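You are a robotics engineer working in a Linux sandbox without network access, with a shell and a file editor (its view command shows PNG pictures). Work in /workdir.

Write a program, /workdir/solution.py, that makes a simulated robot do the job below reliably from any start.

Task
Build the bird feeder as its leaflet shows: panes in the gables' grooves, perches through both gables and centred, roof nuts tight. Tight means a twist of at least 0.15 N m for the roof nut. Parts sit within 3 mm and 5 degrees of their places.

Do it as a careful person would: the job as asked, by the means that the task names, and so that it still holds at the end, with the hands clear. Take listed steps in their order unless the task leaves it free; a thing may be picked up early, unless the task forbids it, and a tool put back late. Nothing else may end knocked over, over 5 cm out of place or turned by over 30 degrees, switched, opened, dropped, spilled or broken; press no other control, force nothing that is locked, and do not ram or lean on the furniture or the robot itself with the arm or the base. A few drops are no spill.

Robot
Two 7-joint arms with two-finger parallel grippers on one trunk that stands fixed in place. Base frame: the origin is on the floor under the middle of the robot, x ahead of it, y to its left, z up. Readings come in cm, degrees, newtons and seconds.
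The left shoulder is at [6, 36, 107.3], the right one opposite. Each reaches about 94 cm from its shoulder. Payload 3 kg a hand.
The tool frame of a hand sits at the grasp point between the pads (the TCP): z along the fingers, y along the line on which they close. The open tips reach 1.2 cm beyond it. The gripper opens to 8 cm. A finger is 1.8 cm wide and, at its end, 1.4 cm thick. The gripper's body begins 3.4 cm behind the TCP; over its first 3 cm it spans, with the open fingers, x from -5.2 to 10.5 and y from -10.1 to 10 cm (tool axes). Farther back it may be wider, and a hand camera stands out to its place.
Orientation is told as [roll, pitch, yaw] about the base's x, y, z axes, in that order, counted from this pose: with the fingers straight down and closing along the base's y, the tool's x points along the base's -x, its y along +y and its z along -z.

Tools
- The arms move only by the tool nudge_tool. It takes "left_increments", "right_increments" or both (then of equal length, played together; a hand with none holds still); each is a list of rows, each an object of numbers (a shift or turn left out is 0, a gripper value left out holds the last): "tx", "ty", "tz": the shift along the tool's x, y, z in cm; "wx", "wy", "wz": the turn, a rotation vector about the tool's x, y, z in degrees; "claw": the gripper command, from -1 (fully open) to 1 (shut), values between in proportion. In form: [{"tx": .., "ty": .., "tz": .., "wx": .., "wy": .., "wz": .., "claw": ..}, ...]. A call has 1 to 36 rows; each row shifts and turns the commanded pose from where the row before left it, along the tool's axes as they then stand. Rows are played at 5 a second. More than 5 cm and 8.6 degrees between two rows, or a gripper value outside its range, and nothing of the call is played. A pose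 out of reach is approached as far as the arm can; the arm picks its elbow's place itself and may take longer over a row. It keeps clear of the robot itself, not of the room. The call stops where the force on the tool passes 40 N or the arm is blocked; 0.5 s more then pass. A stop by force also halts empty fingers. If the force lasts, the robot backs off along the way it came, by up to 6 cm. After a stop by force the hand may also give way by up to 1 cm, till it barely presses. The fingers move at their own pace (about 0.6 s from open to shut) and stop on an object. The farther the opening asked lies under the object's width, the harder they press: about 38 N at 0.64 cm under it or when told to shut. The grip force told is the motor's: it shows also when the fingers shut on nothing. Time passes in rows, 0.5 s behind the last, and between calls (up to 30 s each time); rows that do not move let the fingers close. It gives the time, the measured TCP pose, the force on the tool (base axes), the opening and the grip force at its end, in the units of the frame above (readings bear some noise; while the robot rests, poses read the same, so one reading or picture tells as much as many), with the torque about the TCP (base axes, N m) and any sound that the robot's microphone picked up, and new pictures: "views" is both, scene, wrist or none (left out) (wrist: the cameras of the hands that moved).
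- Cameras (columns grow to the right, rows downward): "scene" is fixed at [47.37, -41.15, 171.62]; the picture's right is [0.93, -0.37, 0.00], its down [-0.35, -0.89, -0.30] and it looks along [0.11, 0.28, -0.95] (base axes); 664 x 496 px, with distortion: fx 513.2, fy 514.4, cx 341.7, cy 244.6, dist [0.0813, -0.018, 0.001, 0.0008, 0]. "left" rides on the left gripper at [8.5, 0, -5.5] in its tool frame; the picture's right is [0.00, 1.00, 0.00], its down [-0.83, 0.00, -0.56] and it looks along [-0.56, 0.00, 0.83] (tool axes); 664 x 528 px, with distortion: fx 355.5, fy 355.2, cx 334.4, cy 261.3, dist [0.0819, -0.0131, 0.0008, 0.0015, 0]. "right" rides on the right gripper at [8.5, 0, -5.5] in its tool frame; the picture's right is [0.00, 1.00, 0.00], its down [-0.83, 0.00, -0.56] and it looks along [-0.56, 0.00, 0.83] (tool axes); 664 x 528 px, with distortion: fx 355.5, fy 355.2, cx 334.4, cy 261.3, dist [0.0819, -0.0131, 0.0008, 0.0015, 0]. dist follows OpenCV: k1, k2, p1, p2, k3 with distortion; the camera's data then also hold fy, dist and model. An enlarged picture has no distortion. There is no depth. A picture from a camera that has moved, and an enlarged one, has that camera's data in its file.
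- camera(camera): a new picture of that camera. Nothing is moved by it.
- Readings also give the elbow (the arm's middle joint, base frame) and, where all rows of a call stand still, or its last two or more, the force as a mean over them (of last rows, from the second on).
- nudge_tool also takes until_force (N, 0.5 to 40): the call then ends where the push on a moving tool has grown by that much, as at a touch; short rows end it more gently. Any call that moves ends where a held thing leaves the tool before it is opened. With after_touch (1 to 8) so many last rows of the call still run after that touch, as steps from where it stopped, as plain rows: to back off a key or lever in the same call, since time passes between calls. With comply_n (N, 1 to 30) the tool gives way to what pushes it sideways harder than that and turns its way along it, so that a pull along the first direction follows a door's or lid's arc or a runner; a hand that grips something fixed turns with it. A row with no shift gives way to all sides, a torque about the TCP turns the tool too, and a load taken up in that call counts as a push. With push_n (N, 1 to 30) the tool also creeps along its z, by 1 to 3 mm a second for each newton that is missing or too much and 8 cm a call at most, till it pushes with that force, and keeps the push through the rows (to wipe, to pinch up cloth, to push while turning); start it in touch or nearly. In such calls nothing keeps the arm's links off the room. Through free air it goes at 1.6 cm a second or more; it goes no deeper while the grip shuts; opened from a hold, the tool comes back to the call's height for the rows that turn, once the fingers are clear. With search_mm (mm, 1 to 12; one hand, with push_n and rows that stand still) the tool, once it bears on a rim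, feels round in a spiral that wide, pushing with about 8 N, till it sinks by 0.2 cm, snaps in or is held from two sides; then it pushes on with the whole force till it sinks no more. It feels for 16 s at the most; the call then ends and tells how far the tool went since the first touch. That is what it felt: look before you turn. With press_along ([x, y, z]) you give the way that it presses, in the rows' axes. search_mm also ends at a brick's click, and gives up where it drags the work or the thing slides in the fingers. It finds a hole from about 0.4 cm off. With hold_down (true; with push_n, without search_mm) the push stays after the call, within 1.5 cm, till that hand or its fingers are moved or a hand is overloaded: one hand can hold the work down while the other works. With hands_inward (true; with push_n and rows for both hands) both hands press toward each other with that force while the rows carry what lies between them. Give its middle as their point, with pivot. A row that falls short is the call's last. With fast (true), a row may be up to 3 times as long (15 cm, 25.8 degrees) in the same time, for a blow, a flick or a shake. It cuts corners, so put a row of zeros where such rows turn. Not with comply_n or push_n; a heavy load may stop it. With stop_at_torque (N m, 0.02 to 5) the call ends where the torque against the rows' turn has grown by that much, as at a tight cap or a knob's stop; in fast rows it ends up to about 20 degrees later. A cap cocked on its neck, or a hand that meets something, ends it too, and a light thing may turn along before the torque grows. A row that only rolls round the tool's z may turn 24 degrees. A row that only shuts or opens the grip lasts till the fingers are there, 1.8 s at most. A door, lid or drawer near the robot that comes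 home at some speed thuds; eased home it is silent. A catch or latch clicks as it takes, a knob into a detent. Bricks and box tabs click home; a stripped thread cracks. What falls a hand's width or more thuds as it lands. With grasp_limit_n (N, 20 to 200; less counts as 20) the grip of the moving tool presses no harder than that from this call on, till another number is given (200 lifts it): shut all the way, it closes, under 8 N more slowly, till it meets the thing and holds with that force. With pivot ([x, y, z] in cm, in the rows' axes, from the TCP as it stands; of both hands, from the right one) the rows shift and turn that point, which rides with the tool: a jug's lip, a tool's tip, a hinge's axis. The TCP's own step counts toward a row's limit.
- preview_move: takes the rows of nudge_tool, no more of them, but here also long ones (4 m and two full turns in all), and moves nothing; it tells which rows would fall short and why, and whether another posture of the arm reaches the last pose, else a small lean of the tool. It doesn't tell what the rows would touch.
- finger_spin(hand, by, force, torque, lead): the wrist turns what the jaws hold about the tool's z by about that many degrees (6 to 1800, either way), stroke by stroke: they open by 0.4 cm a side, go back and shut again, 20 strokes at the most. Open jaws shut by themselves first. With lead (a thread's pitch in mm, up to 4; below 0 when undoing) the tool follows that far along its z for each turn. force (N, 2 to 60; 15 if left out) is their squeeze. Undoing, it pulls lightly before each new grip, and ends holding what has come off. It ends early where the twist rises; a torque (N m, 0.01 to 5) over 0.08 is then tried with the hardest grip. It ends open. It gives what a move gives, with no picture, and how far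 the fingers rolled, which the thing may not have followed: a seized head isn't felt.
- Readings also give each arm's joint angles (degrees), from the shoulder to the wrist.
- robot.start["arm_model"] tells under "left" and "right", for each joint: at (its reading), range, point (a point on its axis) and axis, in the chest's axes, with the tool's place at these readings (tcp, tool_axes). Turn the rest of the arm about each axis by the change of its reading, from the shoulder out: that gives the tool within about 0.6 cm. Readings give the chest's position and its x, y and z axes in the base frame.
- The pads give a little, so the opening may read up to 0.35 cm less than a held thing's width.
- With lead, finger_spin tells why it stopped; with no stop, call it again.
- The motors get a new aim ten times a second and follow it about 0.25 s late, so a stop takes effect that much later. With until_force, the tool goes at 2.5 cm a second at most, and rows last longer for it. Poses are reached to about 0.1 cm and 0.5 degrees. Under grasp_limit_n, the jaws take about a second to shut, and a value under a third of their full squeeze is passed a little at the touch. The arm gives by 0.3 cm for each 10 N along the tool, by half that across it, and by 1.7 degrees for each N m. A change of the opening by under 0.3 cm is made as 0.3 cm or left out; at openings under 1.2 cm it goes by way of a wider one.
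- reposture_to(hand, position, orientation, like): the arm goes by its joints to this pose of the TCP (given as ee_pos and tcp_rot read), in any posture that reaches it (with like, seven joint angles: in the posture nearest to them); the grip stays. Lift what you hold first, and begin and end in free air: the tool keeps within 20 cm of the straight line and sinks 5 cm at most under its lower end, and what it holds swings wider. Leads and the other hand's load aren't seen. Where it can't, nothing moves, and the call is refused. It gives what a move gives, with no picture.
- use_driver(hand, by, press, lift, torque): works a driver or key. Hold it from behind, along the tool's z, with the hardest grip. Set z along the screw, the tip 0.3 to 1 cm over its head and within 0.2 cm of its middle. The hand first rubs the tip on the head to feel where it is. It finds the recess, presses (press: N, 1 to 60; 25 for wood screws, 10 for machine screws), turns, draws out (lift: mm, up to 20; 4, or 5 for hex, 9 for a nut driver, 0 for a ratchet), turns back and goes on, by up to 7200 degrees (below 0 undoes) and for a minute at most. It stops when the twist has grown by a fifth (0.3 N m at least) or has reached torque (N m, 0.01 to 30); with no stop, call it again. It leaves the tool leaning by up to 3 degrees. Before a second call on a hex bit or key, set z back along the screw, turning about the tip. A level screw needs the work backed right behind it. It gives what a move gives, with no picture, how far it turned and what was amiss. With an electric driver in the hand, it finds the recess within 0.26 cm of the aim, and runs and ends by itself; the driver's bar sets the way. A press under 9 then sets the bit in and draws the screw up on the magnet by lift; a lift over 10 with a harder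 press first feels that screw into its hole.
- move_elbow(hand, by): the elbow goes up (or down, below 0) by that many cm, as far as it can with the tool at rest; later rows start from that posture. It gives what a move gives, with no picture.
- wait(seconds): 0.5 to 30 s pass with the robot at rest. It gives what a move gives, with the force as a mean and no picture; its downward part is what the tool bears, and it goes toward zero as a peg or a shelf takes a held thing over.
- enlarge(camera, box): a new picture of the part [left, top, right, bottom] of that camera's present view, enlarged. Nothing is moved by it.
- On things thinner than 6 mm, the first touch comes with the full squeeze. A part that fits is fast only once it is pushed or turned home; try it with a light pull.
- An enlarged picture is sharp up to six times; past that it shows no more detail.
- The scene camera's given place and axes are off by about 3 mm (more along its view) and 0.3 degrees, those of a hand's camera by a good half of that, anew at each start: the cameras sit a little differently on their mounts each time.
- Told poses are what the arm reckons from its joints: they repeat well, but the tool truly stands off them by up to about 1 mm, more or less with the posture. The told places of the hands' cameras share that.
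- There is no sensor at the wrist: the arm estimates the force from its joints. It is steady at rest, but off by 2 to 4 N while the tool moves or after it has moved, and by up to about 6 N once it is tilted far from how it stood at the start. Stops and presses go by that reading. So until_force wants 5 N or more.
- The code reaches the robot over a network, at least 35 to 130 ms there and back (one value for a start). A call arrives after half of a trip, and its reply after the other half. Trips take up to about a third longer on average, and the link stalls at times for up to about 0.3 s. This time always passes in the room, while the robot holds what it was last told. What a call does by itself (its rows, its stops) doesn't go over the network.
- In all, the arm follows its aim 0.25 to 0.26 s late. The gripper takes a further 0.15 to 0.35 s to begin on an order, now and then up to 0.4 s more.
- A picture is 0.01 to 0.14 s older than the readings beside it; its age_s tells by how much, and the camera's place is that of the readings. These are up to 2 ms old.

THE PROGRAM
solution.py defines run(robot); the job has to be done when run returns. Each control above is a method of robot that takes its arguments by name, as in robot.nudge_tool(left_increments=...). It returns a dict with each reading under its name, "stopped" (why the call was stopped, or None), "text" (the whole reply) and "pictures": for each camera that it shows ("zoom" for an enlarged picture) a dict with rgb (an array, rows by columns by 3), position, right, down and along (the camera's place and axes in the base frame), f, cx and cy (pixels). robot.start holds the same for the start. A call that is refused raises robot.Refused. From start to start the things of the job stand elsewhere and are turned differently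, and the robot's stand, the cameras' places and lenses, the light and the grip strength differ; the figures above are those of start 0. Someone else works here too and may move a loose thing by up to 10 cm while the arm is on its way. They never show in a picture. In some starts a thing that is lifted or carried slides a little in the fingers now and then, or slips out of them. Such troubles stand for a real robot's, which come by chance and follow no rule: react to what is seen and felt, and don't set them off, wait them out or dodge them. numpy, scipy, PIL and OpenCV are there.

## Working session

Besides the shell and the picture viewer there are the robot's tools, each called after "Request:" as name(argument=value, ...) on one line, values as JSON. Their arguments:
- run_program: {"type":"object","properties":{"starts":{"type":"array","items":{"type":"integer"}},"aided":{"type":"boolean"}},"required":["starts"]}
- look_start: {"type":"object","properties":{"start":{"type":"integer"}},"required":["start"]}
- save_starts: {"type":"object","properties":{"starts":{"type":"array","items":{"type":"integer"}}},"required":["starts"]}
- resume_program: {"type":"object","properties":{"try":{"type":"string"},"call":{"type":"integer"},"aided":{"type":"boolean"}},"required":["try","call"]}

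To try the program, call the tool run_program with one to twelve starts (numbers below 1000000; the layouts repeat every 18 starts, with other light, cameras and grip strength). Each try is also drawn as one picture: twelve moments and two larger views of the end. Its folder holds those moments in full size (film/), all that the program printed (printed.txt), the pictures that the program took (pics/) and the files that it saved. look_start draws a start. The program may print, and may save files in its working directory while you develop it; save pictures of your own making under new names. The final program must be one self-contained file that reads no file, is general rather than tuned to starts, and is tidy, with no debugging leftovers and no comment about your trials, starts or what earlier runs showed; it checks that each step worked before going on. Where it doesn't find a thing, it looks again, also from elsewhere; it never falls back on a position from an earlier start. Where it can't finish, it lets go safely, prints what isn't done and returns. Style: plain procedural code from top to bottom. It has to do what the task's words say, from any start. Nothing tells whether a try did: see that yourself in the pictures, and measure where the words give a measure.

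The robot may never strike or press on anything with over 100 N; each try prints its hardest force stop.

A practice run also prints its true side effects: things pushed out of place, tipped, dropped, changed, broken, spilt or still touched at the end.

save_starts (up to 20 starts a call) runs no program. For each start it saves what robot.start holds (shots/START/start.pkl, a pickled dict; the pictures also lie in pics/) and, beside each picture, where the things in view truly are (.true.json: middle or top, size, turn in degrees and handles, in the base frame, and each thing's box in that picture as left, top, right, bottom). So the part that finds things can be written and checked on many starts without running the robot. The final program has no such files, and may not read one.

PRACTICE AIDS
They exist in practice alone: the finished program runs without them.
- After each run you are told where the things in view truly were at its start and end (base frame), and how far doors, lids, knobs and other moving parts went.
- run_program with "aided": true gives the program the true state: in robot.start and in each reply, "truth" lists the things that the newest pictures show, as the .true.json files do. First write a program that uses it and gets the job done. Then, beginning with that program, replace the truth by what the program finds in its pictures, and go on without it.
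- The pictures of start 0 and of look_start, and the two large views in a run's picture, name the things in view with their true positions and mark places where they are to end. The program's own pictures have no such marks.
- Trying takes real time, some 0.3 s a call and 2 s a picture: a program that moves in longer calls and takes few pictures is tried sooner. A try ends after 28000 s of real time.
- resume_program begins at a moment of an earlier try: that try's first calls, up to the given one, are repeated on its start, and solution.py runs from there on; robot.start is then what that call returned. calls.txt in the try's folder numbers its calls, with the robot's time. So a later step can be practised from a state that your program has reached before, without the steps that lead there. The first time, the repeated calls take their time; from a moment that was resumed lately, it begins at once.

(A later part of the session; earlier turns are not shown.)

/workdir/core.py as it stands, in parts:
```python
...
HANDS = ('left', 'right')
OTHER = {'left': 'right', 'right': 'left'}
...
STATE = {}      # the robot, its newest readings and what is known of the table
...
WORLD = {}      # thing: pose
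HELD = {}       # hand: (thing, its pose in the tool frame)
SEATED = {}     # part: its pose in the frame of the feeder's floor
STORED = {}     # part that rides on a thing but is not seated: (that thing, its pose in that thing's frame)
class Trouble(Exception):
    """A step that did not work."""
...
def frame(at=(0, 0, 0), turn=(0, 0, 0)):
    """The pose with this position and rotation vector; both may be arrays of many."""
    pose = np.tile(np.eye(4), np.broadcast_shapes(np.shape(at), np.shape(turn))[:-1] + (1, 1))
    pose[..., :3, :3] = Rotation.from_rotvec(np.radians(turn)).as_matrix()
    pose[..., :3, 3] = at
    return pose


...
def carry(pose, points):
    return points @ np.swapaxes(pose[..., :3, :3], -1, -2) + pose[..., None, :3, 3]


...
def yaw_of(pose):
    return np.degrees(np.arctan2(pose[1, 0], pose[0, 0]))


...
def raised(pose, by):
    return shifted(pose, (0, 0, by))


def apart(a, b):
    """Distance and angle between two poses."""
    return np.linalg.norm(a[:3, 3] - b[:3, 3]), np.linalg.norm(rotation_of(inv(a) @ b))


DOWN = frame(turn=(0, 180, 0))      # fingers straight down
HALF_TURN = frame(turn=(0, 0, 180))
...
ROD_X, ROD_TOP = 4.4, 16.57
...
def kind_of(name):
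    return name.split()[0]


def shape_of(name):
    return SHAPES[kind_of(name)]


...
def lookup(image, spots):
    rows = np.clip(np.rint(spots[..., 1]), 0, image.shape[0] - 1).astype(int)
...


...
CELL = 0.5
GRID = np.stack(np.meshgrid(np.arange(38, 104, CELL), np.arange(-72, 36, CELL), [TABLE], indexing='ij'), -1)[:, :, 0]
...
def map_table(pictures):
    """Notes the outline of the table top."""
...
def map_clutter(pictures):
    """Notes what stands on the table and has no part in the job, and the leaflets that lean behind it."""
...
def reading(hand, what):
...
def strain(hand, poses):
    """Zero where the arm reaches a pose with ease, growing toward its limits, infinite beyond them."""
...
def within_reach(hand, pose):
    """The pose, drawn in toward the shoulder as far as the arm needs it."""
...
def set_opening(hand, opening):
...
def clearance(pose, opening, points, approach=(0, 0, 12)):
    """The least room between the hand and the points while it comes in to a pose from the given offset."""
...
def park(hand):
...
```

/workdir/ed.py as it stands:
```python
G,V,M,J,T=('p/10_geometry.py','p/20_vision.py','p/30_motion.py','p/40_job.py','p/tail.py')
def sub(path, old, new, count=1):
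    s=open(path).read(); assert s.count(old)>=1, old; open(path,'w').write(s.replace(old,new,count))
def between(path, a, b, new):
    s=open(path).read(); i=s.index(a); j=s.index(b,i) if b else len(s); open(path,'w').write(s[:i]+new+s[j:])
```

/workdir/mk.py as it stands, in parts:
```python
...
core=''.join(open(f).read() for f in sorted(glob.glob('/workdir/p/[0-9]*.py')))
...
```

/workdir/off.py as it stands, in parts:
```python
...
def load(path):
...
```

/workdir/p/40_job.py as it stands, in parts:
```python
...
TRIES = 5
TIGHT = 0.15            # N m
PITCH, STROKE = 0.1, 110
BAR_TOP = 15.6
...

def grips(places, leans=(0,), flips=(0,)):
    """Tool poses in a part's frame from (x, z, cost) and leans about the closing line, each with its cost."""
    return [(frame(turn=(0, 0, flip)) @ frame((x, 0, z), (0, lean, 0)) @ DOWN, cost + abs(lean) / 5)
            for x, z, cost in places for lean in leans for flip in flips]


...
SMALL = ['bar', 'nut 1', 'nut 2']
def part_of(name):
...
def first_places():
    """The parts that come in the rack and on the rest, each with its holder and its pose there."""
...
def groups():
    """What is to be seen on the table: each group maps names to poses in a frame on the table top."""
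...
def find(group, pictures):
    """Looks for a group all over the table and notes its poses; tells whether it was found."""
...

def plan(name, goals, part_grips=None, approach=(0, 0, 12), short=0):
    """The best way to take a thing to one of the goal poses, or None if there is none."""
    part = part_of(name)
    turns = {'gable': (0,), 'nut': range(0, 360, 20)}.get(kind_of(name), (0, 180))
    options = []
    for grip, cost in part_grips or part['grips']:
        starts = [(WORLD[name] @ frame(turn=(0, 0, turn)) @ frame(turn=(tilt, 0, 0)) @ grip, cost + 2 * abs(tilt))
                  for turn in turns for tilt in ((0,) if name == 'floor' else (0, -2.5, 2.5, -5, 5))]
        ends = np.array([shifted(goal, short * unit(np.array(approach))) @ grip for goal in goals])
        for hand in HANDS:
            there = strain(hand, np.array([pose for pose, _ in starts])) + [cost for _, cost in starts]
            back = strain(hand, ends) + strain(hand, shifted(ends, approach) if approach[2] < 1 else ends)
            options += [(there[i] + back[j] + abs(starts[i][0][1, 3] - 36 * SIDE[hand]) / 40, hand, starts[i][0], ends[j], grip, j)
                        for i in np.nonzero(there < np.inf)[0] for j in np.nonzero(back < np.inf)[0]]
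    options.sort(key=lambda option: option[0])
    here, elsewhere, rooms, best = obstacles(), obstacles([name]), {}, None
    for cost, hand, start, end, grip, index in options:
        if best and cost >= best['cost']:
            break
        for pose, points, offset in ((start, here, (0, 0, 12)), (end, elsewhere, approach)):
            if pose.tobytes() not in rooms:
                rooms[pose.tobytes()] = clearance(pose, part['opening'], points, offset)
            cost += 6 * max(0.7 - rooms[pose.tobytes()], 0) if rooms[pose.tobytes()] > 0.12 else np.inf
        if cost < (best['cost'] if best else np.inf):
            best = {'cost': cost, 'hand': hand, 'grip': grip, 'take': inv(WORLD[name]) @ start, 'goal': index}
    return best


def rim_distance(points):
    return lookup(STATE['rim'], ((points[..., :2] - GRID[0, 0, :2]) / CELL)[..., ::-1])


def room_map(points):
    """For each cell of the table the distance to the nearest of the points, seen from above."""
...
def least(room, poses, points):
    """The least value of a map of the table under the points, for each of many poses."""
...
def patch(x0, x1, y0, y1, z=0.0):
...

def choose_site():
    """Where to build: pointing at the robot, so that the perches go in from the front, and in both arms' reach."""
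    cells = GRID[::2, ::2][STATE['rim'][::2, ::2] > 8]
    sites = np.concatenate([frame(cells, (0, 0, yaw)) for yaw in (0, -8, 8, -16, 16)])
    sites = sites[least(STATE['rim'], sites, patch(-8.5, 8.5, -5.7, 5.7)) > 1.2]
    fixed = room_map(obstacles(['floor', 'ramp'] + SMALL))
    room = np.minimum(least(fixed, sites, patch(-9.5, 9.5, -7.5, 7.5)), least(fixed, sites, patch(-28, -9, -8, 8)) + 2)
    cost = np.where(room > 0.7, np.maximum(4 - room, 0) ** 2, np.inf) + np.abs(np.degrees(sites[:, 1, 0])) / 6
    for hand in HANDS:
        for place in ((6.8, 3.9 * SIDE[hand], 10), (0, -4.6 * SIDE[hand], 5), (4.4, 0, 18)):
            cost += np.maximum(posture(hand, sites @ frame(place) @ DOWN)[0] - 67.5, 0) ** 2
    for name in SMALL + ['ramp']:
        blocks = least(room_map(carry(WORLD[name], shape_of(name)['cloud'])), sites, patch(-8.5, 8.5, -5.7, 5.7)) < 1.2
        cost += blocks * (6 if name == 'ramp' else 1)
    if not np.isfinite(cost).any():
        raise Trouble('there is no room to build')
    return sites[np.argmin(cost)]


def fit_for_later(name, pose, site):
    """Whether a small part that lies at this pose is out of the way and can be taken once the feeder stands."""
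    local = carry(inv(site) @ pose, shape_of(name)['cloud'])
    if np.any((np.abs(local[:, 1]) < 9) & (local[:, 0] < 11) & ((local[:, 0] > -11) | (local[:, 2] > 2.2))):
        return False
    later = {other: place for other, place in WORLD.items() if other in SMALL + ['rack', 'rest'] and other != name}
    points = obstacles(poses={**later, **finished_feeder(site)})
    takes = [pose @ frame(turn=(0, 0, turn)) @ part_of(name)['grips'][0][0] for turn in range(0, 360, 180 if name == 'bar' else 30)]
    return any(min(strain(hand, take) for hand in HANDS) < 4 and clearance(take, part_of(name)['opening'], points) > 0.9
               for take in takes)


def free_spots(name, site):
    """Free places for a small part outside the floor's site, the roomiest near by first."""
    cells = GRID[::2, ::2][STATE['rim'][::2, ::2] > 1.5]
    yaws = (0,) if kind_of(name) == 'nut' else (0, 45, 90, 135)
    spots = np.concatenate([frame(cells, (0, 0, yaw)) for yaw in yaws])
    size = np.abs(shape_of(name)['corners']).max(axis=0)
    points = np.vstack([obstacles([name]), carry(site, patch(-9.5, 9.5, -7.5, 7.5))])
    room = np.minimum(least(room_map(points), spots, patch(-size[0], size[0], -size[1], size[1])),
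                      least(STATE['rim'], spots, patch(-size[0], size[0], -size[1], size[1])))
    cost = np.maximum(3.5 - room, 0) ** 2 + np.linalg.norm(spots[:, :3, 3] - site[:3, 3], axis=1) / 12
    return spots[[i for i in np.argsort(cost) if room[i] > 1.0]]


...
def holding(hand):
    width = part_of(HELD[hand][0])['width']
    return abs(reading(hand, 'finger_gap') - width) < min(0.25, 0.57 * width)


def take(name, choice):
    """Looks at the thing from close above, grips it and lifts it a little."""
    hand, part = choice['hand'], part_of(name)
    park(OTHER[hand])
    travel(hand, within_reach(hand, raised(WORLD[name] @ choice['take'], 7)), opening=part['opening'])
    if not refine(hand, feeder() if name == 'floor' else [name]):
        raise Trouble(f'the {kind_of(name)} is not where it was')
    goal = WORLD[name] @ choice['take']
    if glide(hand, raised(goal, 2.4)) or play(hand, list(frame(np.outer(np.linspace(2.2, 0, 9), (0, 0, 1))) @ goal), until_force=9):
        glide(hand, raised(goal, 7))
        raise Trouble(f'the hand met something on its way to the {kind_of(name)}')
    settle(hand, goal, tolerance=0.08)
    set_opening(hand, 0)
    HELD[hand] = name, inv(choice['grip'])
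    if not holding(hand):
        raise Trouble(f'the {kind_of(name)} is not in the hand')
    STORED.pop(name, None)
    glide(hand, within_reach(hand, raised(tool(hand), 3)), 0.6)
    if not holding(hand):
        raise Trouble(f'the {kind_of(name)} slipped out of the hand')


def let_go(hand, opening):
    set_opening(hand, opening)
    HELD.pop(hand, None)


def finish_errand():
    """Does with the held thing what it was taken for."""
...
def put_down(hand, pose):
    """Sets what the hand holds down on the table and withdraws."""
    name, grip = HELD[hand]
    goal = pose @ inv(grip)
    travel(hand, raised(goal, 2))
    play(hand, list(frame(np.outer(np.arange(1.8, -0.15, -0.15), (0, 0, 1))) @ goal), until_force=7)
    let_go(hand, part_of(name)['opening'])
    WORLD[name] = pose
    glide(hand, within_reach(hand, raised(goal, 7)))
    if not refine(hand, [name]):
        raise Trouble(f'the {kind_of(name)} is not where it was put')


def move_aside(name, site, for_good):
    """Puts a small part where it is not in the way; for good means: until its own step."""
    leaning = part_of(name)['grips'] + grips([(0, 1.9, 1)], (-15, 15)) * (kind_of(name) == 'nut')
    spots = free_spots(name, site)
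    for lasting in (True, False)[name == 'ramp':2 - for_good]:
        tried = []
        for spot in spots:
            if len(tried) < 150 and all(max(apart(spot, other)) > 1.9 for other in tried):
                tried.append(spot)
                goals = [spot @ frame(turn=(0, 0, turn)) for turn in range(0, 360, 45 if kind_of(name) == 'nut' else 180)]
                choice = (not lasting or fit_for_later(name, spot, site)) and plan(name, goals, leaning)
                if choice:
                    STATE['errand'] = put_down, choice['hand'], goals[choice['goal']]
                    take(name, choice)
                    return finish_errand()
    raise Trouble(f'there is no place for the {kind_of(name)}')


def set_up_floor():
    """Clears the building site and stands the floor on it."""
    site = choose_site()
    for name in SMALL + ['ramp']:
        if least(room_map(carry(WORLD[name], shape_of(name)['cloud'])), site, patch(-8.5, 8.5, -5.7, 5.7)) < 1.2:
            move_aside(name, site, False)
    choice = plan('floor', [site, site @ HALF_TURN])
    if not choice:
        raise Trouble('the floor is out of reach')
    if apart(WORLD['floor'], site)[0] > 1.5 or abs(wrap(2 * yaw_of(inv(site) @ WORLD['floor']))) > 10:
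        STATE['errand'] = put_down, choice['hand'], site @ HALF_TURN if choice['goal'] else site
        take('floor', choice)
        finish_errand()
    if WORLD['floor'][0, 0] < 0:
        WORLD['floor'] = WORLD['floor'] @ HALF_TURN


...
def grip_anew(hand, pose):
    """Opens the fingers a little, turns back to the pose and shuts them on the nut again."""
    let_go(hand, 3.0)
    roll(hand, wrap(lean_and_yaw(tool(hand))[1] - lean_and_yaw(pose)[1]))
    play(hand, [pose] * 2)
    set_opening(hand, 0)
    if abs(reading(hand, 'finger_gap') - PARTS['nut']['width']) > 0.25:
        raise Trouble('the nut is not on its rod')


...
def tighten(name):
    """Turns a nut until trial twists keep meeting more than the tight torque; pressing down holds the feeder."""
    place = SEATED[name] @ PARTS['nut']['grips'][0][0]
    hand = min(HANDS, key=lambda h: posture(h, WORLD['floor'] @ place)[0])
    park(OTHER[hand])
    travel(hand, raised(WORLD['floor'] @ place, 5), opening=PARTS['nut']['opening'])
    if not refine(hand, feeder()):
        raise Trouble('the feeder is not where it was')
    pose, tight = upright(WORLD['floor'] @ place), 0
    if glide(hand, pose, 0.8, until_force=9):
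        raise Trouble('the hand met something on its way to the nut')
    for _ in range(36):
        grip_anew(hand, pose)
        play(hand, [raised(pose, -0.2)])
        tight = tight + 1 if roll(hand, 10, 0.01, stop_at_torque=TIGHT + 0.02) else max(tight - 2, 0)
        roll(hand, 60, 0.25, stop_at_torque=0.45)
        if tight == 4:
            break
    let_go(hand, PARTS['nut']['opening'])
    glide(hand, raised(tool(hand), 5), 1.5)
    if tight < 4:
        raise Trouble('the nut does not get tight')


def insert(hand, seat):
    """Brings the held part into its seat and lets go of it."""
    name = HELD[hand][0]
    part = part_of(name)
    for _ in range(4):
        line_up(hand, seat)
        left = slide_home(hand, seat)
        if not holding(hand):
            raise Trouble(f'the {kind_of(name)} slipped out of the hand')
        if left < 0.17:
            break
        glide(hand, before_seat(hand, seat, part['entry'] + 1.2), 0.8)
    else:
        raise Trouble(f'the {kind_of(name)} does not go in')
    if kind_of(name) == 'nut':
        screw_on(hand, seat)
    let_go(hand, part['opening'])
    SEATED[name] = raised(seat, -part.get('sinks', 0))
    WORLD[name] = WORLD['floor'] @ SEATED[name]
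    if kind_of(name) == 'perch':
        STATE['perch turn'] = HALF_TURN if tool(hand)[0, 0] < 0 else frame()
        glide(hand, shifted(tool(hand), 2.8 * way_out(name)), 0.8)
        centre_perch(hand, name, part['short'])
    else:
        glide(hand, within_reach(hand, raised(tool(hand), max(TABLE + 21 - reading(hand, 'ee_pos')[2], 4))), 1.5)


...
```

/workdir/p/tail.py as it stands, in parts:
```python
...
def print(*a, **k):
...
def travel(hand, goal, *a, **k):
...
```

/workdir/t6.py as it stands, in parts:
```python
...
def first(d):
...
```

View /workdir/runs/022_start47/film.png

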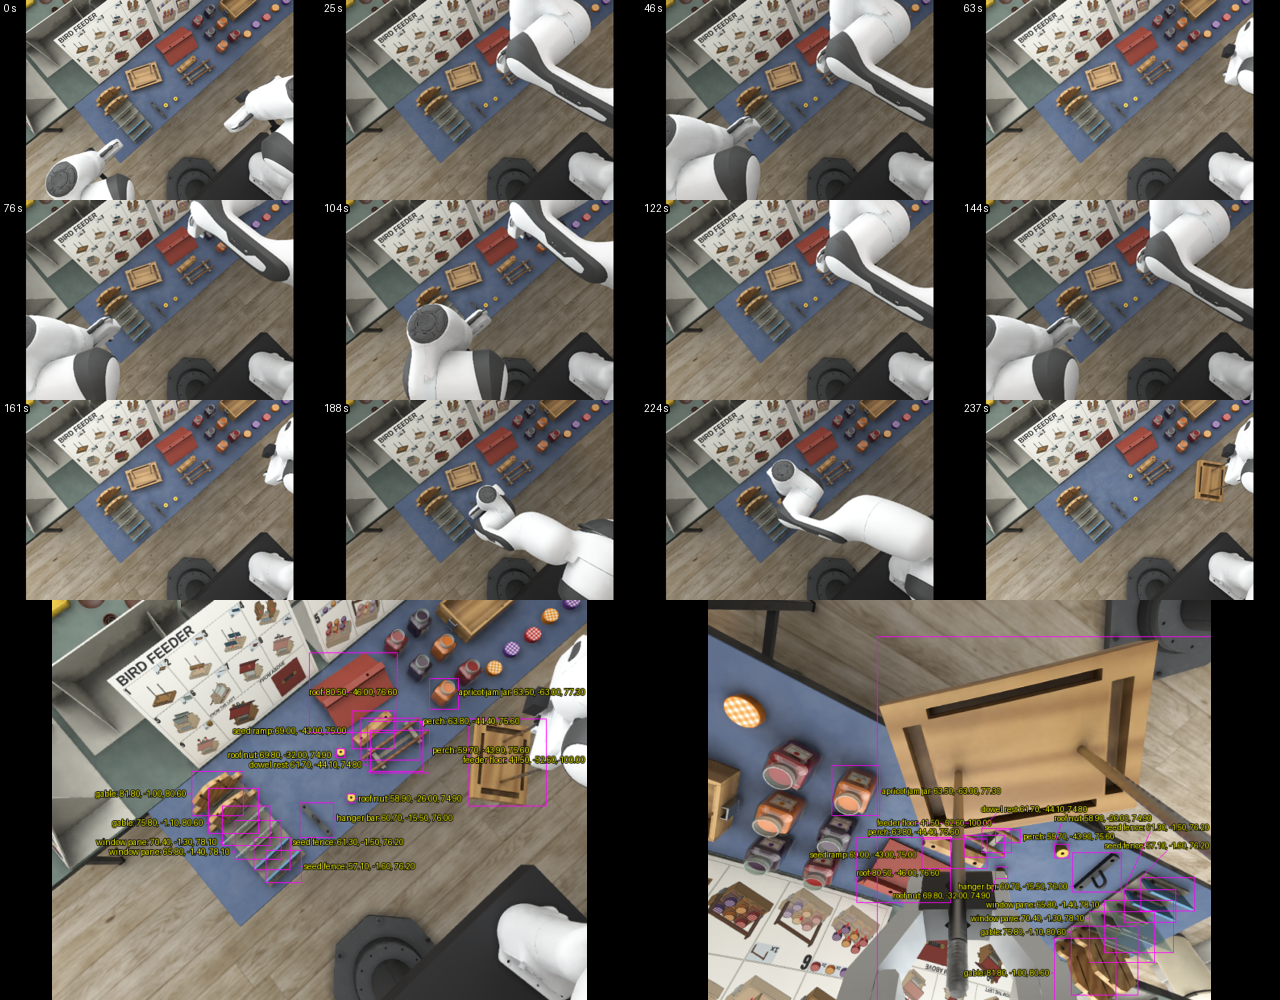

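```bash
cd /workdir && python - <<'E'
from ed import *
between(J,"def grips(","STEPS = ",'''def grips(width, places, leans=(0,), yaws=(0,)):
    """Grips as (the tool's pose in the part's frame, cost, width), from (x, z, cost), leans and yaws."""
    return [(frame((x, 0, z), (0, 0, yaw)) @ frame(turn=(0, lean, 0)) @ DOWN, cost + abs(lean) / 5, width)
            for x, z, cost in places for lean in leans for yaw in yaws]


def seats(places, yaws=(0, 180)):
    return [[frame(place, (0, 0, yaw)) for yaw in yaws] for place in places]


# entry: how far before its seat a part first meets the feeder; short: how far before it the hand lets go;
# sinks: how much lower it comes to rest; spare: further grips that serve to move it out of the way
PARTS = {
    'floor': {'grips': grips(0.6, [(ROD_X, 14.3, 0)], (0, -15, 15), (90, 270)) + grips(0.6, [(ROD_X, 14.3, 1)], (0, -15, 15), (0, 180))},
    'ramp': {'entry': ROD_TOP - 2, 'short': 6.8, 'grips': grips(3.4, [(-1.45, 1.4, 0), (-1.45, 1.65, 1)]),
             'spare': grips(3.4, [(0, 1.4, 0), (-4, 1.4, 2), (4, 1.4, 2)], (0, -20, 20)), 'seats': seats([(0, 0, 2)])},
    'fence': {'entry': 1.2, 'short': 0, 'grips': grips(0.6, [(0, 3.8, 0), (0, 2.8, -1)]),
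              'seats': seats([(0, 4.6, 0.8), (0, -4.6, 0.8)])},
    'gable': {'entry': 1.1, 'short': 0,
              'grips': [grip for s, yaw in ((1, 0), (-1, 180)) for grip in
                        grips(1.2, [(-3.9 * s, 9.2, 0)], (0, -10, -20, -30), (yaw,))
                        + grips(1.2, [(3.9 * s, 9.2, 1)], (0, 10, 20, 30, 40), (yaw,))],
              'seats': seats([(6.8, 0, 0.9)], (90,)) + seats([(-6.8, 0, 0.9)], (-90,))},
    'pane': {'entry': 7.6, 'short': 0, 'grips': grips(0.3, [(0, 6.4, 0)], (0, -10, 10, 20)),
             'seats': seats([(0, 2.6, 4.38), (0, -2.6, 4.38)])},
    'perch': {'entry': 16.9, 'short': 2.6, 'sinks': 0.08, 'grips': grips(0.9, [(8.3, 0, 0)], yaws=(0, 180)),
              'seats': [[frame((0, 6.4 * s, 3.78), (-roll * s, 0, 0)) @ HALF_TURN for roll in (4, 8, 14)] for s in (1, -1)]},
    'roof': {'entry': 3.8, 'short': 0, 'grips': grips(1.8, [(0, 5.3, 0)]), 'seats': seats([(0, 0, 9.6)])},
    'bar': {'entry': ROD_TOP - 14.8, 'short': 0, 'grips': grips(1.6, [(0, 1.38, 0)]),
            'spare': grips(2.8, [(0, 2.5, 3)], (0, -15, 15), (90,)), 'seats': seats([(0, 0, 14.8)])},
    'nut': {'entry': 0, 'short': 0, 'sinks': ROD_TOP - BAR_TOP, 'grips': grips(2.2, [(0, 1.9, 0)]),
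            'spare': grips(2.2, [(0, 1.9, 1)], (-15, 15, -30, 30)),
            'seats': seats([(ROD_X, 0, ROD_TOP), (-ROD_X, 0, ROD_TOP)], (STROKE / 2,))},
}
''')
sub(J,"TIGHT = 0.15 ","SLACK = 1.6             # how much wider than a part the jaws come to it\nTIGHT = 0.15 ")
sub(J,'''def plan(name, goals, part_grips=None, approach=(0, 0, 12), short=0):
    """The best way to take a thing to one of the goal poses, or None if there is none."""
    part = part_of(name)
''','''def plan(name, goals, approach=(0, 0, 12), short=0, spare=False):
    """The best way to take a thing to one of the goal poses, or None if there is none."""
''')
sub(J,"    for grip, cost in part_grips or part['grips']:\n","    for grip, cost, width in part_of(name)['grips'] + (part_of(name)['spare'] if spare else []):\n")
sub(J,"hand, starts[i][0], ends[j], grip, j)","hand, starts[i][0], ends[j], grip, width, j)")
sub(J,"    for cost, hand, start, end, grip, index in options:","    for cost, hand, start, end, grip, width, index in options:")
sub(J,"clearance(pose, part['opening'], points, offset)","clearance(pose, width + SLACK, points, offset)")
sub(J,"'grip': grip, 'take'","'grip': grip, 'width': width, 'take'")
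sub(J,"        cost += blocks * (6 if name == 'ramp' else 1)\n","        cost[blocks] += (6 if name == 'ramp' else 1) if movable(name) else np.inf\n")
sub(J,"def rim_distance(points):\n    return lookup(STATE['rim'], ((points[..., :2] - GRID[0, 0, :2]) / CELL)[..., ::-1])\n","def movable(name):\n    return plan(name, [WORLD[name]], spare=True) is not None\n")
between(J,"    takes = [pose @ frame(turn","def free_spots",'''    grip, _, width = part_of(name)['grips'][0]
    takes = [pose @ frame(turn=(0, 0, turn)) @ grip for turn in range(0, 360, 30 if kind_of(name) == 'nut' else 180)]
    return any(min(strain(hand, take) for hand in HANDS) < 4 and clearance(take, width + SLACK, points) > 0.9 for take in takes)


''')
sub(J,"""    width = part_of(HELD[hand][0])['width']
    return abs(reading(hand, 'finger_gap') - width) < min(0.25, 0.57 * width)
""","""    return abs(reading(hand, 'finger_gap') - STATE['width']) < min(0.25, 0.57 * STATE['width'])
""")
sub(J,"""    hand, part = choice['hand'], part_of(name)
    park(OTHER[hand])
    travel(hand, within_reach(hand, raised(WORLD[name] @ choice['take'], 7)), opening=part['opening'])
""","""    hand, STATE['width'] = choice['hand'], choice['width']
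    park(OTHER[hand])
    travel(hand, within_reach(hand, raised(WORLD[name] @ choice['take'], 7)), opening=choice['width'] + SLACK)
""")
sub(J,"""def let_go(hand, opening):
    set_opening(hand, opening)
""","""def let_go(hand, slack=SLACK):
    set_opening(hand, STATE['width'] + slack)
""")
sub(J,"let_go(hand, part_of(name)['opening'])","let_go(hand)")
sub(J,"let_go(hand, part['opening'])","let_go(hand)")
sub(J,"let_go(hand, PARTS['nut']['opening'])","let_go(hand)")
sub(J,"let_go(hand, 3.0)","let_go(hand, 0.8)")
sub(J,"    if abs(reading(hand, 'finger_gap') - PARTS['nut']['width']) > 0.25:\n","    if not holding(hand):\n")
sub(J,"""    place = SEATED[name] @ PARTS['nut']['grips'][0][0]
""","""    grip, _, STATE['width'] = PARTS['nut']['grips'][0]
    place = SEATED[name] @ grip
""")
sub(J,"opening=PARTS['nut']['opening'])","opening=STATE['width'] + SLACK)")
between(J,"def move_aside(","def set_up_floor",'''def move_aside(name, site, for_good):
    """Puts a small part out of the way, if possible for good: until its own step. Tells whether it did."""
    spots = free_spots(name, site) if movable(name) else []
    for lasting in (True, False)[name == 'ramp':2 - for_good]:
        tried = []
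        for spot in spots:
            if len(tried) < 150 and all(max(apart(spot, other)) > 1.9 for other in tried):
                tried.append(spot)
                goals = [spot @ frame(turn=(0, 0, turn)) for turn in range(0, 360, 45 if kind_of(name) == 'nut' else 180)]
                choice = (not lasting or fit_for_later(name, spot, site)) and plan(name, goals, spare=True)
                if choice:
                    STATE['errand'] = put_down, choice['hand'], goals[choice['goal']]
                    take(name, choice)
                    finish_errand()
                    return True
    return False


''')
sub(J,"""        if least(room_map(carry(WORLD[name], shape_of(name)['cloud'])), site, patch(-8.5, 8.5, -5.7, 5.7)) < 1.2:
            move_aside(name, site, False)
""","""        if in_the_way(name, site) and not move_aside(name, site, False):
            raise Trouble(f'there is no place for the {kind_of(name)}')
""")
sub(J,"""        blocks = least(room_map(carry(WORLD[name], shape_of(name)['cloud'])), sites, patch(-8.5, 8.5, -5.7, 5.7)) < 1.2
        cost[blocks] +=""","""        cost[in_the_way(name, sites)] +=""")
sub(J,"def choose_site():",'''def in_the_way(name, sites):
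    return least(room_map(carry(WORLD[name], shape_of(name)['cloud'])), sites, patch(-8.5, 8.5, -5.7, 5.7)) < 1.2


def choose_site():''')
sub(J,"""    if not choice:
        raise Trouble(f'the {kind_of(name)} cannot be reached')
""","""    if not choice:
        if 'spare' in part:
            move_aside(name, WORLD['floor'], name != 'ramp')
        raise Trouble(f'the {kind_of(name)} cannot be taken to its place from where it was')
""")
E
grep -n "opening'\]\|width'\]" p/40_job.py | cut -c1-140; python mk.py; cat > t8.py <<'E'
# offline: plan the set-up for a run's first overviews
from t6 import *
core.STATE['reading']=pickle.load(open('/workdir/shots/0/start.pkl','rb'))
for d in sys.argv[1:]:
    pics=first(d);WORLD.clear();STORED.clear();SEATED.clear();STORED.update(first_places());map_table(pics)
    for g in groups(): find(g,pics)
    map_clutter(pics);t=time.time()
    site=choose_site();print(d,site[:2,3],yaw_of(site),{n:(movable(n),bool(in_the_way(n,site)),fit_for_later(n,WORLD[n],site)) for n in SMALL},round(time.time()-t))
E
python t8.py runs/022_start53 runs/022_start52
```

```text
291:    return abs(reading(hand, 'finger_gap') - STATE['width']) < min(0.25, 0.57 * STATE['width'])
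296:    hand, STATE['width'] = choice['hand'], choice['width']
298:    travel(hand, within_reach(hand, raised(WORLD[name] @ choice['take'], 7)), opening=choice['width'] + SLACK)
317:    set_opening(hand, STATE['width'] + slack)
500:    grip, _, STATE['width'] = PARTS['nut']['grips'][0]
504:    travel(hand, raised(WORLD['floor'] @ place, 5), opening=STATE['width'] + SLACK)
1401 lines
runs/022_start53 [ 63. -10.] 0.0 {'bar': (True, True, False), 'nut 1': (True, False, False), 'nut 2': (True, False, False)} 1
runs/022_start52 [ 68. -12.] 0.0 {'bar': (True, True, False), 'nut 1': (True, False, False), 'nut 2': (True, False, True)} 1
```

Request:
run_program(starts=[52,40,53,47])

```text
start 52: the program ran to its end; ended at 488 s after 192 calls; force stops 0; side effects: none; picture: runs/023_start52/film.png
truly, at the start (base frame, cm): feeder floor middle [84.1, -20.6, 82.3], turned -113.0 degrees; gable middle [80.9, 2.2, 80.6], turned -9.0 degrees; seed fence middle [62.4, 5.1, 76.2], turned -99.0 degrees; window pane middle [71.0, 3.7, 78.1], turned -99.0 degrees; perch middle [62.1, -47.2, 75.6], turned -85.0 degrees; gable middle [86.8, 1.3, 80.6], turned -9.0 degrees; seed fence middle [66.6, 4.4, 76.2], turned -99.0 degrees; window pane middle [75.5, 3.0, 78.1], turned -99.0 degrees; perch middle [66.3, -46.8, 75.6], turned -85.0 degrees; seed ramp middle [73.5, -44.1, 75.0], turned -68.0 degrees; roof middle [86.9, -42.1, 76.6], turned -90.0 degrees; hanger bar middle [63.0, -22.9, 76.0], turned -112.0 degrees; roof nut middle [72.5, -21.8, 74.9], turned -14.0 degrees; roof nut middle [71.8, -30.0, 74.9], turned -81.0 degrees; board rack middle [74.6, 3.2, 75.5], turned -99.0 degrees; dowel rest middle [64.2, -47.0, 74.8], turned -85.0 degrees
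truly, at the end (base frame, cm): feeder floor middle [68.0, -12.1, 82.3], turned 0.0 degrees; gable middle [74.8, -12.0, 80.8], turned 0.0 degrees; seed fence middle [68.1, -16.6, 76.4], turned 0.0 degrees; window pane middle [71.0, 3.8, 78.1], turned -99.0 degrees; perch middle [62.1, -47.2, 75.6], turned -85.0 degrees; gable middle [86.8, 1.3, 80.6], turned -9.0 degrees; seed fence middle [68.0, -7.5, 76.4], turned 0.0 degrees; window pane middle [75.5, 3.0, 78.1], turned -99.0 degrees; perch middle [66.3, -46.8, 75.6], turned -85.0 degrees; seed ramp middle [68.0, -12.1, 77.0], turned -180.0 degrees; roof middle [86.9, -42.1, 76.6], turned -90.0 degrees; hanger bar middle [65.0, -28.1, 76.0], turned -90.0 degrees; roof nut middle [77.1, -26.0, 74.9], turned -125.0 degrees; roof nut middle [71.8, -30.0, 74.9], turned -81.0 degrees; dowel rest middle [64.2, -47.0, 74.8], turned -85.0 degrees; apricot jam jar middle [68.5, -63.0, 77.3], turned -86.0 degrees
the gable cannot be taken to its place from where it was; trying again
the gable cannot be taken to its place from where it was; trying again
the gable cannot be taken to its place from where it was; trying again
the gable cannot be taken to its place from where it was; trying again
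Not done: gable 2, pane 1, pane 2, perch 1, perch 2, roof, bar, nut 1, nut 2
cpu 90 end [488s c192]

start 40: the program ran to its end; ended at 422 s after 170 calls; force stops 0; side effects: none; picture: runs/023_start40/film.png
truly, at the start (base frame, cm): feeder floor middle [77.3, -13.2, 82.3], turned -140.0 degrees; gable middle [78.5, 7.2, 80.6], turned -4.0 degrees; seed fence middle [59.8, 8.4, 76.2], turned -94.0 degrees; window pane middle [68.5, 7.9, 78.1], turned -94.0 degrees; perch middle [57.6, -33.7, 75.6], turned -91.0 degrees; gable middle [84.5, 6.9, 80.6], turned -4.0 degrees; seed fence middle [64.0, 8.1, 76.2], turned -94.0 degrees; window pane middle [73.1, 7.6, 78.1], turned -94.0 degrees; perch middle [61.8, -33.9, 75.6], turned -91.0 degrees; seed ramp middle [67.7, -34.2, 75.0], turned -90.0 degrees; roof middle [80.9, -37.7, 76.6], turned -89.0 degrees; hanger bar middle [56.9, -13.4, 76.0], turned -88.0 degrees; roof nut middle [61.6, -7.7, 74.9], turned 1.0 degrees; roof nut middle [61.5, -14.9, 74.9], turned -47.0 degrees; board rack middle [72.2, 7.6, 75.5], turned -94.0 degrees; dowel rest middle [59.7, -33.8, 74.8], turned -91.0 degrees
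truly, at the end (base frame, cm): feeder floor middle [67.1, -6.9, 82.3], turned -9.0 degrees; gable middle [78.5, 7.2, 80.6], turned -4.0 degrees; seed fence middle [66.4, -11.4, 76.4], turned -9.0 degrees; window pane middle [68.5, 7.9, 78.1], turned -94.0 degrees; perch middle [57.6, -33.7, 75.6], turned -91.0 degrees; gable middle [84.5, 6.9, 80.6], turned -4.0 degrees; seed fence middle [64.0, 8.1, 76.2], turned -94.0 degrees; window pane middle [73.1, 7.6, 78.1], turned -94.0 degrees; perch middle [61.8, -33.9, 75.6], turned -91.0 degrees; seed ramp middle [67.1, -6.9, 77.0], turned -9.0 degrees; roof middle [80.9, -37.7, 76.6], turned -89.0 degrees; hanger bar middle [82.1, -21.0, 76.0], turned 180.0 degrees; roof nut middle [66.9, -22.0, 74.9], turned 70.0 degrees; roof nut middle [60.0, -20.0, 74.9], turned -122.0 degrees; apricot jam jar middle [63.5, -58.0, 77.3], turned -86.0 degrees; strawberry jam jar middle [63.5, -66.7, 77.3], turned -96.0 degrees
the fence cannot be taken to its place from where it was; trying again
the fence cannot be taken to its place from where it was; trying again
the fence cannot be taken to its place from where it was; trying again
the fence cannot be taken to its place from where it was; trying again
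Not done: fence 2, gable 1, gable 2, pane 1, pane 2, perch 1, perch 2, roof, bar, nut 1, nut 2
cpu 76 end [422s c170]

start 53: the program ran to its end; ended at 1017 s after 392 calls; force stops 0; side effects: none; picture: runs/023_start53/film.png
truly, at the start (base frame, cm): feeder floor middle [72.4, -19.8, 82.3], turned -1.0 degrees; gable middle [77.6, 7.9, 80.6], turned 2.0 degrees; seed fence middle [58.9, 7.1, 76.2], turned -88.0 degrees; window pane middle [67.6, 7.5, 78.1], turned -88.0 degrees; perch middle [56.8, -39.5, 75.6], turned -83.0 degrees; gable middle [83.6, 8.1, 80.6], turned 2.0 degrees; seed fence middle [63.1, 7.3, 76.2], turned -88.0 degrees; window pane middle [72.2, 7.6, 78.1], turned -88.0 degrees; perch middle [61.0, -39.0, 75.6], turned -83.0 degrees; seed ramp middle [67.7, -36.6, 75.0], turned -91.0 degrees; roof middle [81.1, -38.0, 76.6], turned -90.0 degrees; hanger bar middle [68.9, -5.3, 76.0], turned 15.0 degrees; roof nut middle [86.9, -24.0, 74.9], turned -179.0 degrees; roof nut middle [54.3, 5.7, 74.9], turned 1.0 degrees; board rack middle [71.3, 7.6, 75.5], turned -88.0 degrees; dowel rest middle [58.9, -39.2, 74.8], turned -83.0 degrees
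truly, at the end (base frame, cm): feeder floor middle [62.9, -9.7, 82.3], turned 1.0 degrees; gable middle [69.7, -9.6, 80.8], turned 0.0 degrees; seed fence middle [62.9, -14.3, 76.4], turned 1.0 degrees; window pane middle [62.9, -7.1, 81.9], turned 0.0 degrees; perch middle [62.7, -3.2, 77.7], turned 1.0 degrees; gable middle [56.1, -9.7, 80.8], turned -179.0 degrees; seed fence middle [62.8, -5.1, 76.4], turned 0.0 degrees; window pane middle [62.9, -12.3, 81.9], turned 0.0 degrees; perch middle [62.9, -16.0, 77.7], turned 1.0 degrees; seed ramp middle [62.9, -9.7, 77.0], turned -180.0 degrees; roof middle [62.9, -9.7, 86.2], turned -180.0 degrees; hanger bar middle [62.9, -9.7, 90.8], turned 1.0 degrees; roof nut middle [86.9, -24.0, 74.9], turned -179.0 degrees; roof nut middle [63.1, -23.8, 74.9], turned -161.0 degrees; apricot jam jar middle [63.5, -58.0, 77.3], turned -86.0 degrees; strawberry jam jar middle [63.5, -66.7, 77.3], turned -96.0 degrees
the nut cannot be taken to its place from where it was; trying again
the nut cannot be taken to its place from where it was; trying again
the nut cannot be taken to its place from where it was; trying again
the nut cannot be taken to its place from where it was; trying again
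Not done: nut 1, nut 2
cpu 178 end [1017s c392]

start 47: the program ran to its end; ended at 1284 s after 514 calls; force stops 0; side effects: none; picture: runs/023_start47/film.png
truly, at the start (base frame, cm): feeder floor middle [79.1, -21.3, 82.3], turned -112.0 degrees; gable middle [75.8, -1.1, 80.6], turned 2.0 degrees; seed fence middle [57.1, -1.6, 76.2], turned -88.0 degrees; window pane middle [65.8, -1.4, 78.1], turned -88.0 degrees; perch middle [59.7, -43.9, 75.6], turned -96.0 degrees; gable middle [81.8, -1.0, 80.6], turned 2.0 degrees; seed fence middle [61.3, -1.5, 76.2], turned -88.0 degrees; window pane middle [70.4, -1.3, 78.1], turned -88.0 degrees; perch middle [63.8, -44.4, 75.6], turned -96.0 degrees; seed ramp middle [69.0, -43.0, 75.0], turned -90.0 degrees; roof middle [80.5, -46.0, 76.6], turned -95.0 degrees; hanger bar middle [60.7, -15.5, 76.0], turned -177.0 degrees; roof nut middle [59.7, -20.0, 74.9], turned 121.0 degrees; roof nut middle [58.9, -26.0, 74.9], turned -17.0 degrees; board rack middle [69.4, -1.3, 75.5], turned -88.0 degrees; dowel rest middle [61.7, -44.1, 74.8], turned -96.0 degrees
truly, at the end (base frame, cm): feeder floor middle [62.8, -17.1, 82.3], turned -1.0 degrees; gable middle [69.6, -17.3, 80.8], turned -1.0 degrees; seed fence middle [62.8, -21.7, 76.4], turned 179.0 degrees; window pane middle [62.9, -14.6, 81.9], turned 179.0 degrees; perch middle [63.1, -10.8, 77.7], turned -1.0 degrees; gable middle [56.0, -17.0, 80.8], turned 179.0 degrees; seed fence middle [62.9, -12.5, 76.4], turned 179.0 degrees; window pane middle [62.8, -19.8, 81.9], turned 179.0 degrees; perch middle [62.8, -23.6, 77.7], turned -1.0 degrees; seed ramp middle [62.9, -17.1, 77.0], turned 179.0 degrees; roof middle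 [62.8, -17.1, 86.2], turned 179.0 degrees; hanger bar middle [62.8, -17.1, 90.8], turned 179.0 degrees; roof nut middle [58.4, -17.0, 90.6], turned 58.0 degrees; roof nut middle [80.0, -17.1, 74.9], turned -36.0 degrees; apricot jam jar middle [63.5, -63.0, 77.3], turned -86.0 degrees; dowel rest middle [61.7, -44.1, 74.8], turned -96.0 degrees
the feeder is not where it was; trying again
the feeder is not where it was; trying again
the feeder is not where it was; trying again
the feeder is not where it was; trying again
Not done: nut 2
cpu 185 end [1284s c514]
```

```bash
cd /workdir && for s in 53 47; do grep -A9 '== perch' runs/023_start$s/log.txt | grep -v 'cand\|took' | cut -c1-210; done; grep -v 'cand\|first' runs/023_start40/log.txt | cut -c1-170 | head -40
```

```text
[650s c246] == perch 1
[663s c250] take perch 1 right cost 3.8 grip [8.3 0.  0. ] lean/yaw [ 0. -0.  0.] 97.0 stretch/q7 [ 42.5 -91.5]
[676s c253]   fit37 perch 1 q1.00 d[ 0.08 -0.08 -0.  ] [-0.    0.   -0.05] sway 0.00/0.00
[702s c266]   fit38 perch 1 q0.87 d[-0.02 -0.02 -0.15] [-0.    0.03  0.03] | floor q0.81 d[-0.06  0.08  0.01] [-0.01 -0.01  0.04] sway 0.01/0.01 0.10/0.03 0.09/0.02
[716s c269]   slid: left 0.04 F [-0.1, 0.0, 1.2] off [ 2.64 -0.12 -0.02] q7 -139.3 pred -128
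[735s c279]   fit39 floor q0.70 d[0.05 0.05 0.01] [-0.13 -0.01 -0.22] sway 0.21/0.10 0.15/0.10
[735s c279]   fit40 perch 1 q0.65 d[ 0.1  -0.01 -0.02] [ 0.   -0.33  0.02] | floor q0.69 d[-0.   -0.01  0.  ] [-0.01 -0.   -0.03] sway 0.19/0.11 0.13/0.08
[735s c279]   seat perch 1 [ 0.1  -0.01 -0.02] [-0.01 -0.32  0.06]
[735s c279] == perch 2
[747s c283] take perch 2 right cost 2.5 grip [8.3 0.  0. ] lean/yaw [-0. -0. -0.] -83.0 stretch/q7 [46.6 88.6]
[759s c286]   fit41 perch 2 q0.94 d[-0.13 -0.08  0.02] [-0.    0.   -0.05] sway 0.01/0.00
[782s c298]   fit42 perch 2 q0.95 d[ 0.15 -0.01 -0.21] [-0.    0.24  0.11] | floor q0.77 d[ 0.03 -0.09  0.07] [-0.07 -0.05 -0.13] sway 0.03/0.03 0.16/0.14 0.24/0.10
[796s c301]   slid: left 0.04 F [1.2, -0.4, -0.1] off [ 2.64 -0.07 -0.12] q7 -34.0 pred -19
[814s c311]   fit43 floor q0.69 d[-0.06  0.12  0.  ] [-0.11  0.02  0.21] sway 0.17/0.12 0.15/0.09
[814s c311]   fit44 perch 2 q0.69 d[ 0.04 -0.01 -0.01] [-0.   -0.08  0.5 ] | floor q0.71 d[-0.01 -0.04  0.  ] [-0.01  0.   -0.05] sway 0.14/0.10 0.19/0.04
[814s c311]   seat perch 2 [ 0.02 -0.05 -0.02] [-0.01 -0.09  0.55]
[814s c311] == roof
[681s c255] == perch 1
[694s c259] take perch 1 right cost 3.7 grip [8.3 0.  0. ] lean/yaw [-0. -0. -0.] -95.0 stretch/q7 [46.8 95.8]
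[706s c262]   fit39 perch 1 q0.99 d[ 0.01 -0.08  0.04] [-0.    0.04 -0.08] sway 0.01/0.01
[728s c272]   fit40 perch 1 q0.85 d[ 0.07  0.   -0.06] [ 0.   -0.   -0.04] | floor q0.76 d[-0.08  0.1   0.04] [ 0.12 -0.   -0.03] sway 0.01/0.01 0.05/0.04 0.07/0.10
[746s c277]   slid: left 0.03 F [1.1, -1.5, -1.5] off [ 2.63 -0.07 -0.12] q7 60.2 pred 49
[765s c287]   fit41 floor q0.75 d[0.03 0.08 0.03] [-0.05 -0.09 -0.1 ] sway 0.10/0.15 0.06/0.07
[765s c287]   fit42 perch 1 q0.74 d[-0.08  0.   -0.01] [ 0.   -0.1  -0.37] | floor q0.75 d[-0.    0.01  0.  ] [-0.   -0.    0.07] sway 0.11/0.13 0.05/0.06
[765s c287]   seat perch 1 [-0.09  0.01 -0.01] [-0.   -0.12 -0.44]
[765s c287] == perch 2
[778s c291] take perch 2 right cost 2.4 grip [8.3 0.  0. ] lean/yaw [-0. -0. -0.] 84.0 stretch/q7 [ 51.  -84.5]
[789s c294]   fit43 perch 2 q1.00 d[ 0.04  0.03 -0.01] [-0.    0.   -0.01] sway 0.00/0.00
[816s c307]   fit44 perch 2 q0.96 d[ 0.08  0.   -0.2 ] [-0.    0.13  0.13] | floor q0.74 d[ 0.03  0.04 -0.  ] [ 0.1  -0.   -0.01] sway 0.00/0.00 0.15/0.07 0.12/0.05
[834s c312]   slid: left -0.03 F [-0.1, -0.4, -0.6] off [ 2.57 -0.04 -0.06] q7 -159.6 pred -179
[854s c322]   fit45 floor q0.73 d[-0.08  0.14  0.03] [-0.07 -0.06  0.15] sway 0.10/0.13 0.08/0.07
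[854s c322]   fit46 perch 2 q0.68 d[-0.04 -0.01 -0.01] [-0.   -0.14 -0.19] | floor q0.73 d[ 0.02 -0.01  0.  ] [-0.01 -0.    0.07] sway 0.09/0.10 0.08/0.04
[854s c322]   seat perch 2 [-0.01 -0.02 -0.01] [-0.01 -0.14 -0.26]
[854s c322] == roof
[0s c0] == set_up_floor
[4s c4] site [67. -7. 74.] [ 0.  0. -8.]
[4s c4] take bar right cost 3.6 grip [0.   0.   1.38] lean/yaw [ 0. -0.  0.] 92.0 stretch/q7 [ 48.1 -68.3]
[35s c7]   fit1 bar q1.00 d[-0.01 -0.1  -0.02] [ 0.    0.01 -0.07] sway 0.39/0.00
[43s c11]   took bar gap 1.52 21.7
[54s c16]   fit2 bar q0.98 d[-0.01  0.05 -0.02] [-0.   -0.    0.02] sway 0.35/0.02
[54s c16]   put [ 64. -48.  74.] [ 0.  0. 45.]
[54s c16] take nut 1 right cost 0.7 grip [0.  0.  1.9] lean/yaw [ 0. -0.  0.] -68.0 stretch/q7 [54.5 95. ]
[60s c18]   fit3 nut 1 q0.89 d[-0.09  0.11 -0.01] [ 0.   -0.   -0.03] sway 0.25/0.01
[73s c25]   took nut 1 gap 2.13 22.1
[83s c30]   fit4 nut 1 q0.89 d[-0.06  0.09 -0.01] [-0.   -0.01 -0.01] sway 0.27/0.01
[83s c30]   put [ 67. -22.  74.] [0. 0. 0.]
[83s c30] take floor right cost 0.5 grip [ 4.4  0.  14.3] lean/yaw [ 0. -0.  0.] -50.0 stretch/q7 [62.  66.2]
[87s c32]   fit5 floor q0.99 d[ 0.07 -0.1  -0.02] [-0.03  0.02 -0.  ] sway 0.36/0.13
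[97s c37]   took floor gap 0.57 22.3
[111s c42]   fit6 floor q0.98 d[-0.06  0.13 -0.02] [ 0.01 -0.01 -1.47] sway 0.37/0.05
[111s c42]   put [67. -7. 74.] [ 0.  0. -8.]
[111s c42] == calibrate_both
[144s c56]   fit7 floor q0.95 d[0.06 0.02 0.  ] [-0.04  0.02  0.2 ] sway 0.15/0.21
[144s c56] mount left [-0.1   0.11  0.  ] [ 0.03  0.11 -0.18]
[170s c65]   fit8 floor q0.96 d[-0.01 -0.05 -0.01] [-0.05  0.01 -0.12] sway 0.42/0.12
[170s c65] mount right [-0.09  0.08 -0.4 ] [ 0.11  0.04 -0.03]
[170s c65] == ramp
[185s c70] take ramp right cost 3.7 grip [-1.45  0.    1.65] lean/yaw [-0. -0. -0.] -90.0 stretch/q7 [54.  93.2]
[196s c73]   fit9 ramp q0.86 d[-0.01  0.02  0.01] [ 0.   -0.03 -0.04] sway 0.00/0.01
[208s c80]   took ramp gap 3.31 22.4
[218s c84]   fit10 ramp q0.96 d[-0.04  0.   -0.03] [-0.14 -0.28 -0.  ] | floor q0.95 d[-0.05 -0.01 -0.04] [-0.11 -0.02 -0.01] sway 0.02/0.02 0.06/0.16
[239s c89]   slid: left -0.14 F [0.5, 0.7, 1.1] off [0.02 0.03 6.67] q7 3.8 pred 36
[247s c94]   fit11 floor q0.96 d[-0.03 -0.01 -0.01] [0.03 0.04 0.12] sway 0.07/0.10 0.06/0.12
[247s c94]   fit12 ramp q0.94 d[ 0.02 -0.    0.02] [-0.02  0.01 -0.08] | floor q0.96 d[-0.    0.01 -0.  ] [0.   0.   0.02] sway 0.07/0.10 0.05/0.13
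[247s c94]   seat ramp [ 0.02 -0.01  0.02] [-0.02  0.01 -0.1 ]
[247s c94] == fence 1
[258s c98] take bar right cost 5.9 grip [0.  0.  2.5] lean/yaw [0. 0. 0.] 135.0 stretch/q7 [  51.4 -147. ]
[273s c101]   fit13 bar q1.00 d[ 0.08  0.09 -0.04] [ 0.01  0.   -0.1 ] sway 0.01/0.00
[286s c108]   took bar gap 2.66 22.0
[298s c113]   fit14 bar q1.00 d[ 0.02 -0.03 -0.05] [ 0.   0.  -0.5] sway 0.02/0.00
[298s c113]   put [ 82. -21.  74.] [0. 0. 0.]
[298s c113] take nut 2 right cost 0.5 grip [0.  0.  1.9] lean/yaw [ 0. -0.  0.] 74.0 stretch/q7 [ 51.6 -53.7]
[302s c115]   fit15 nut 2 q0.90 d[-0.    0.05  0.02] [ 0.   -0.01  0.  ] sway 0.01/0.00
[314s c121]   took nut 2 gap 2.13 21.6
```

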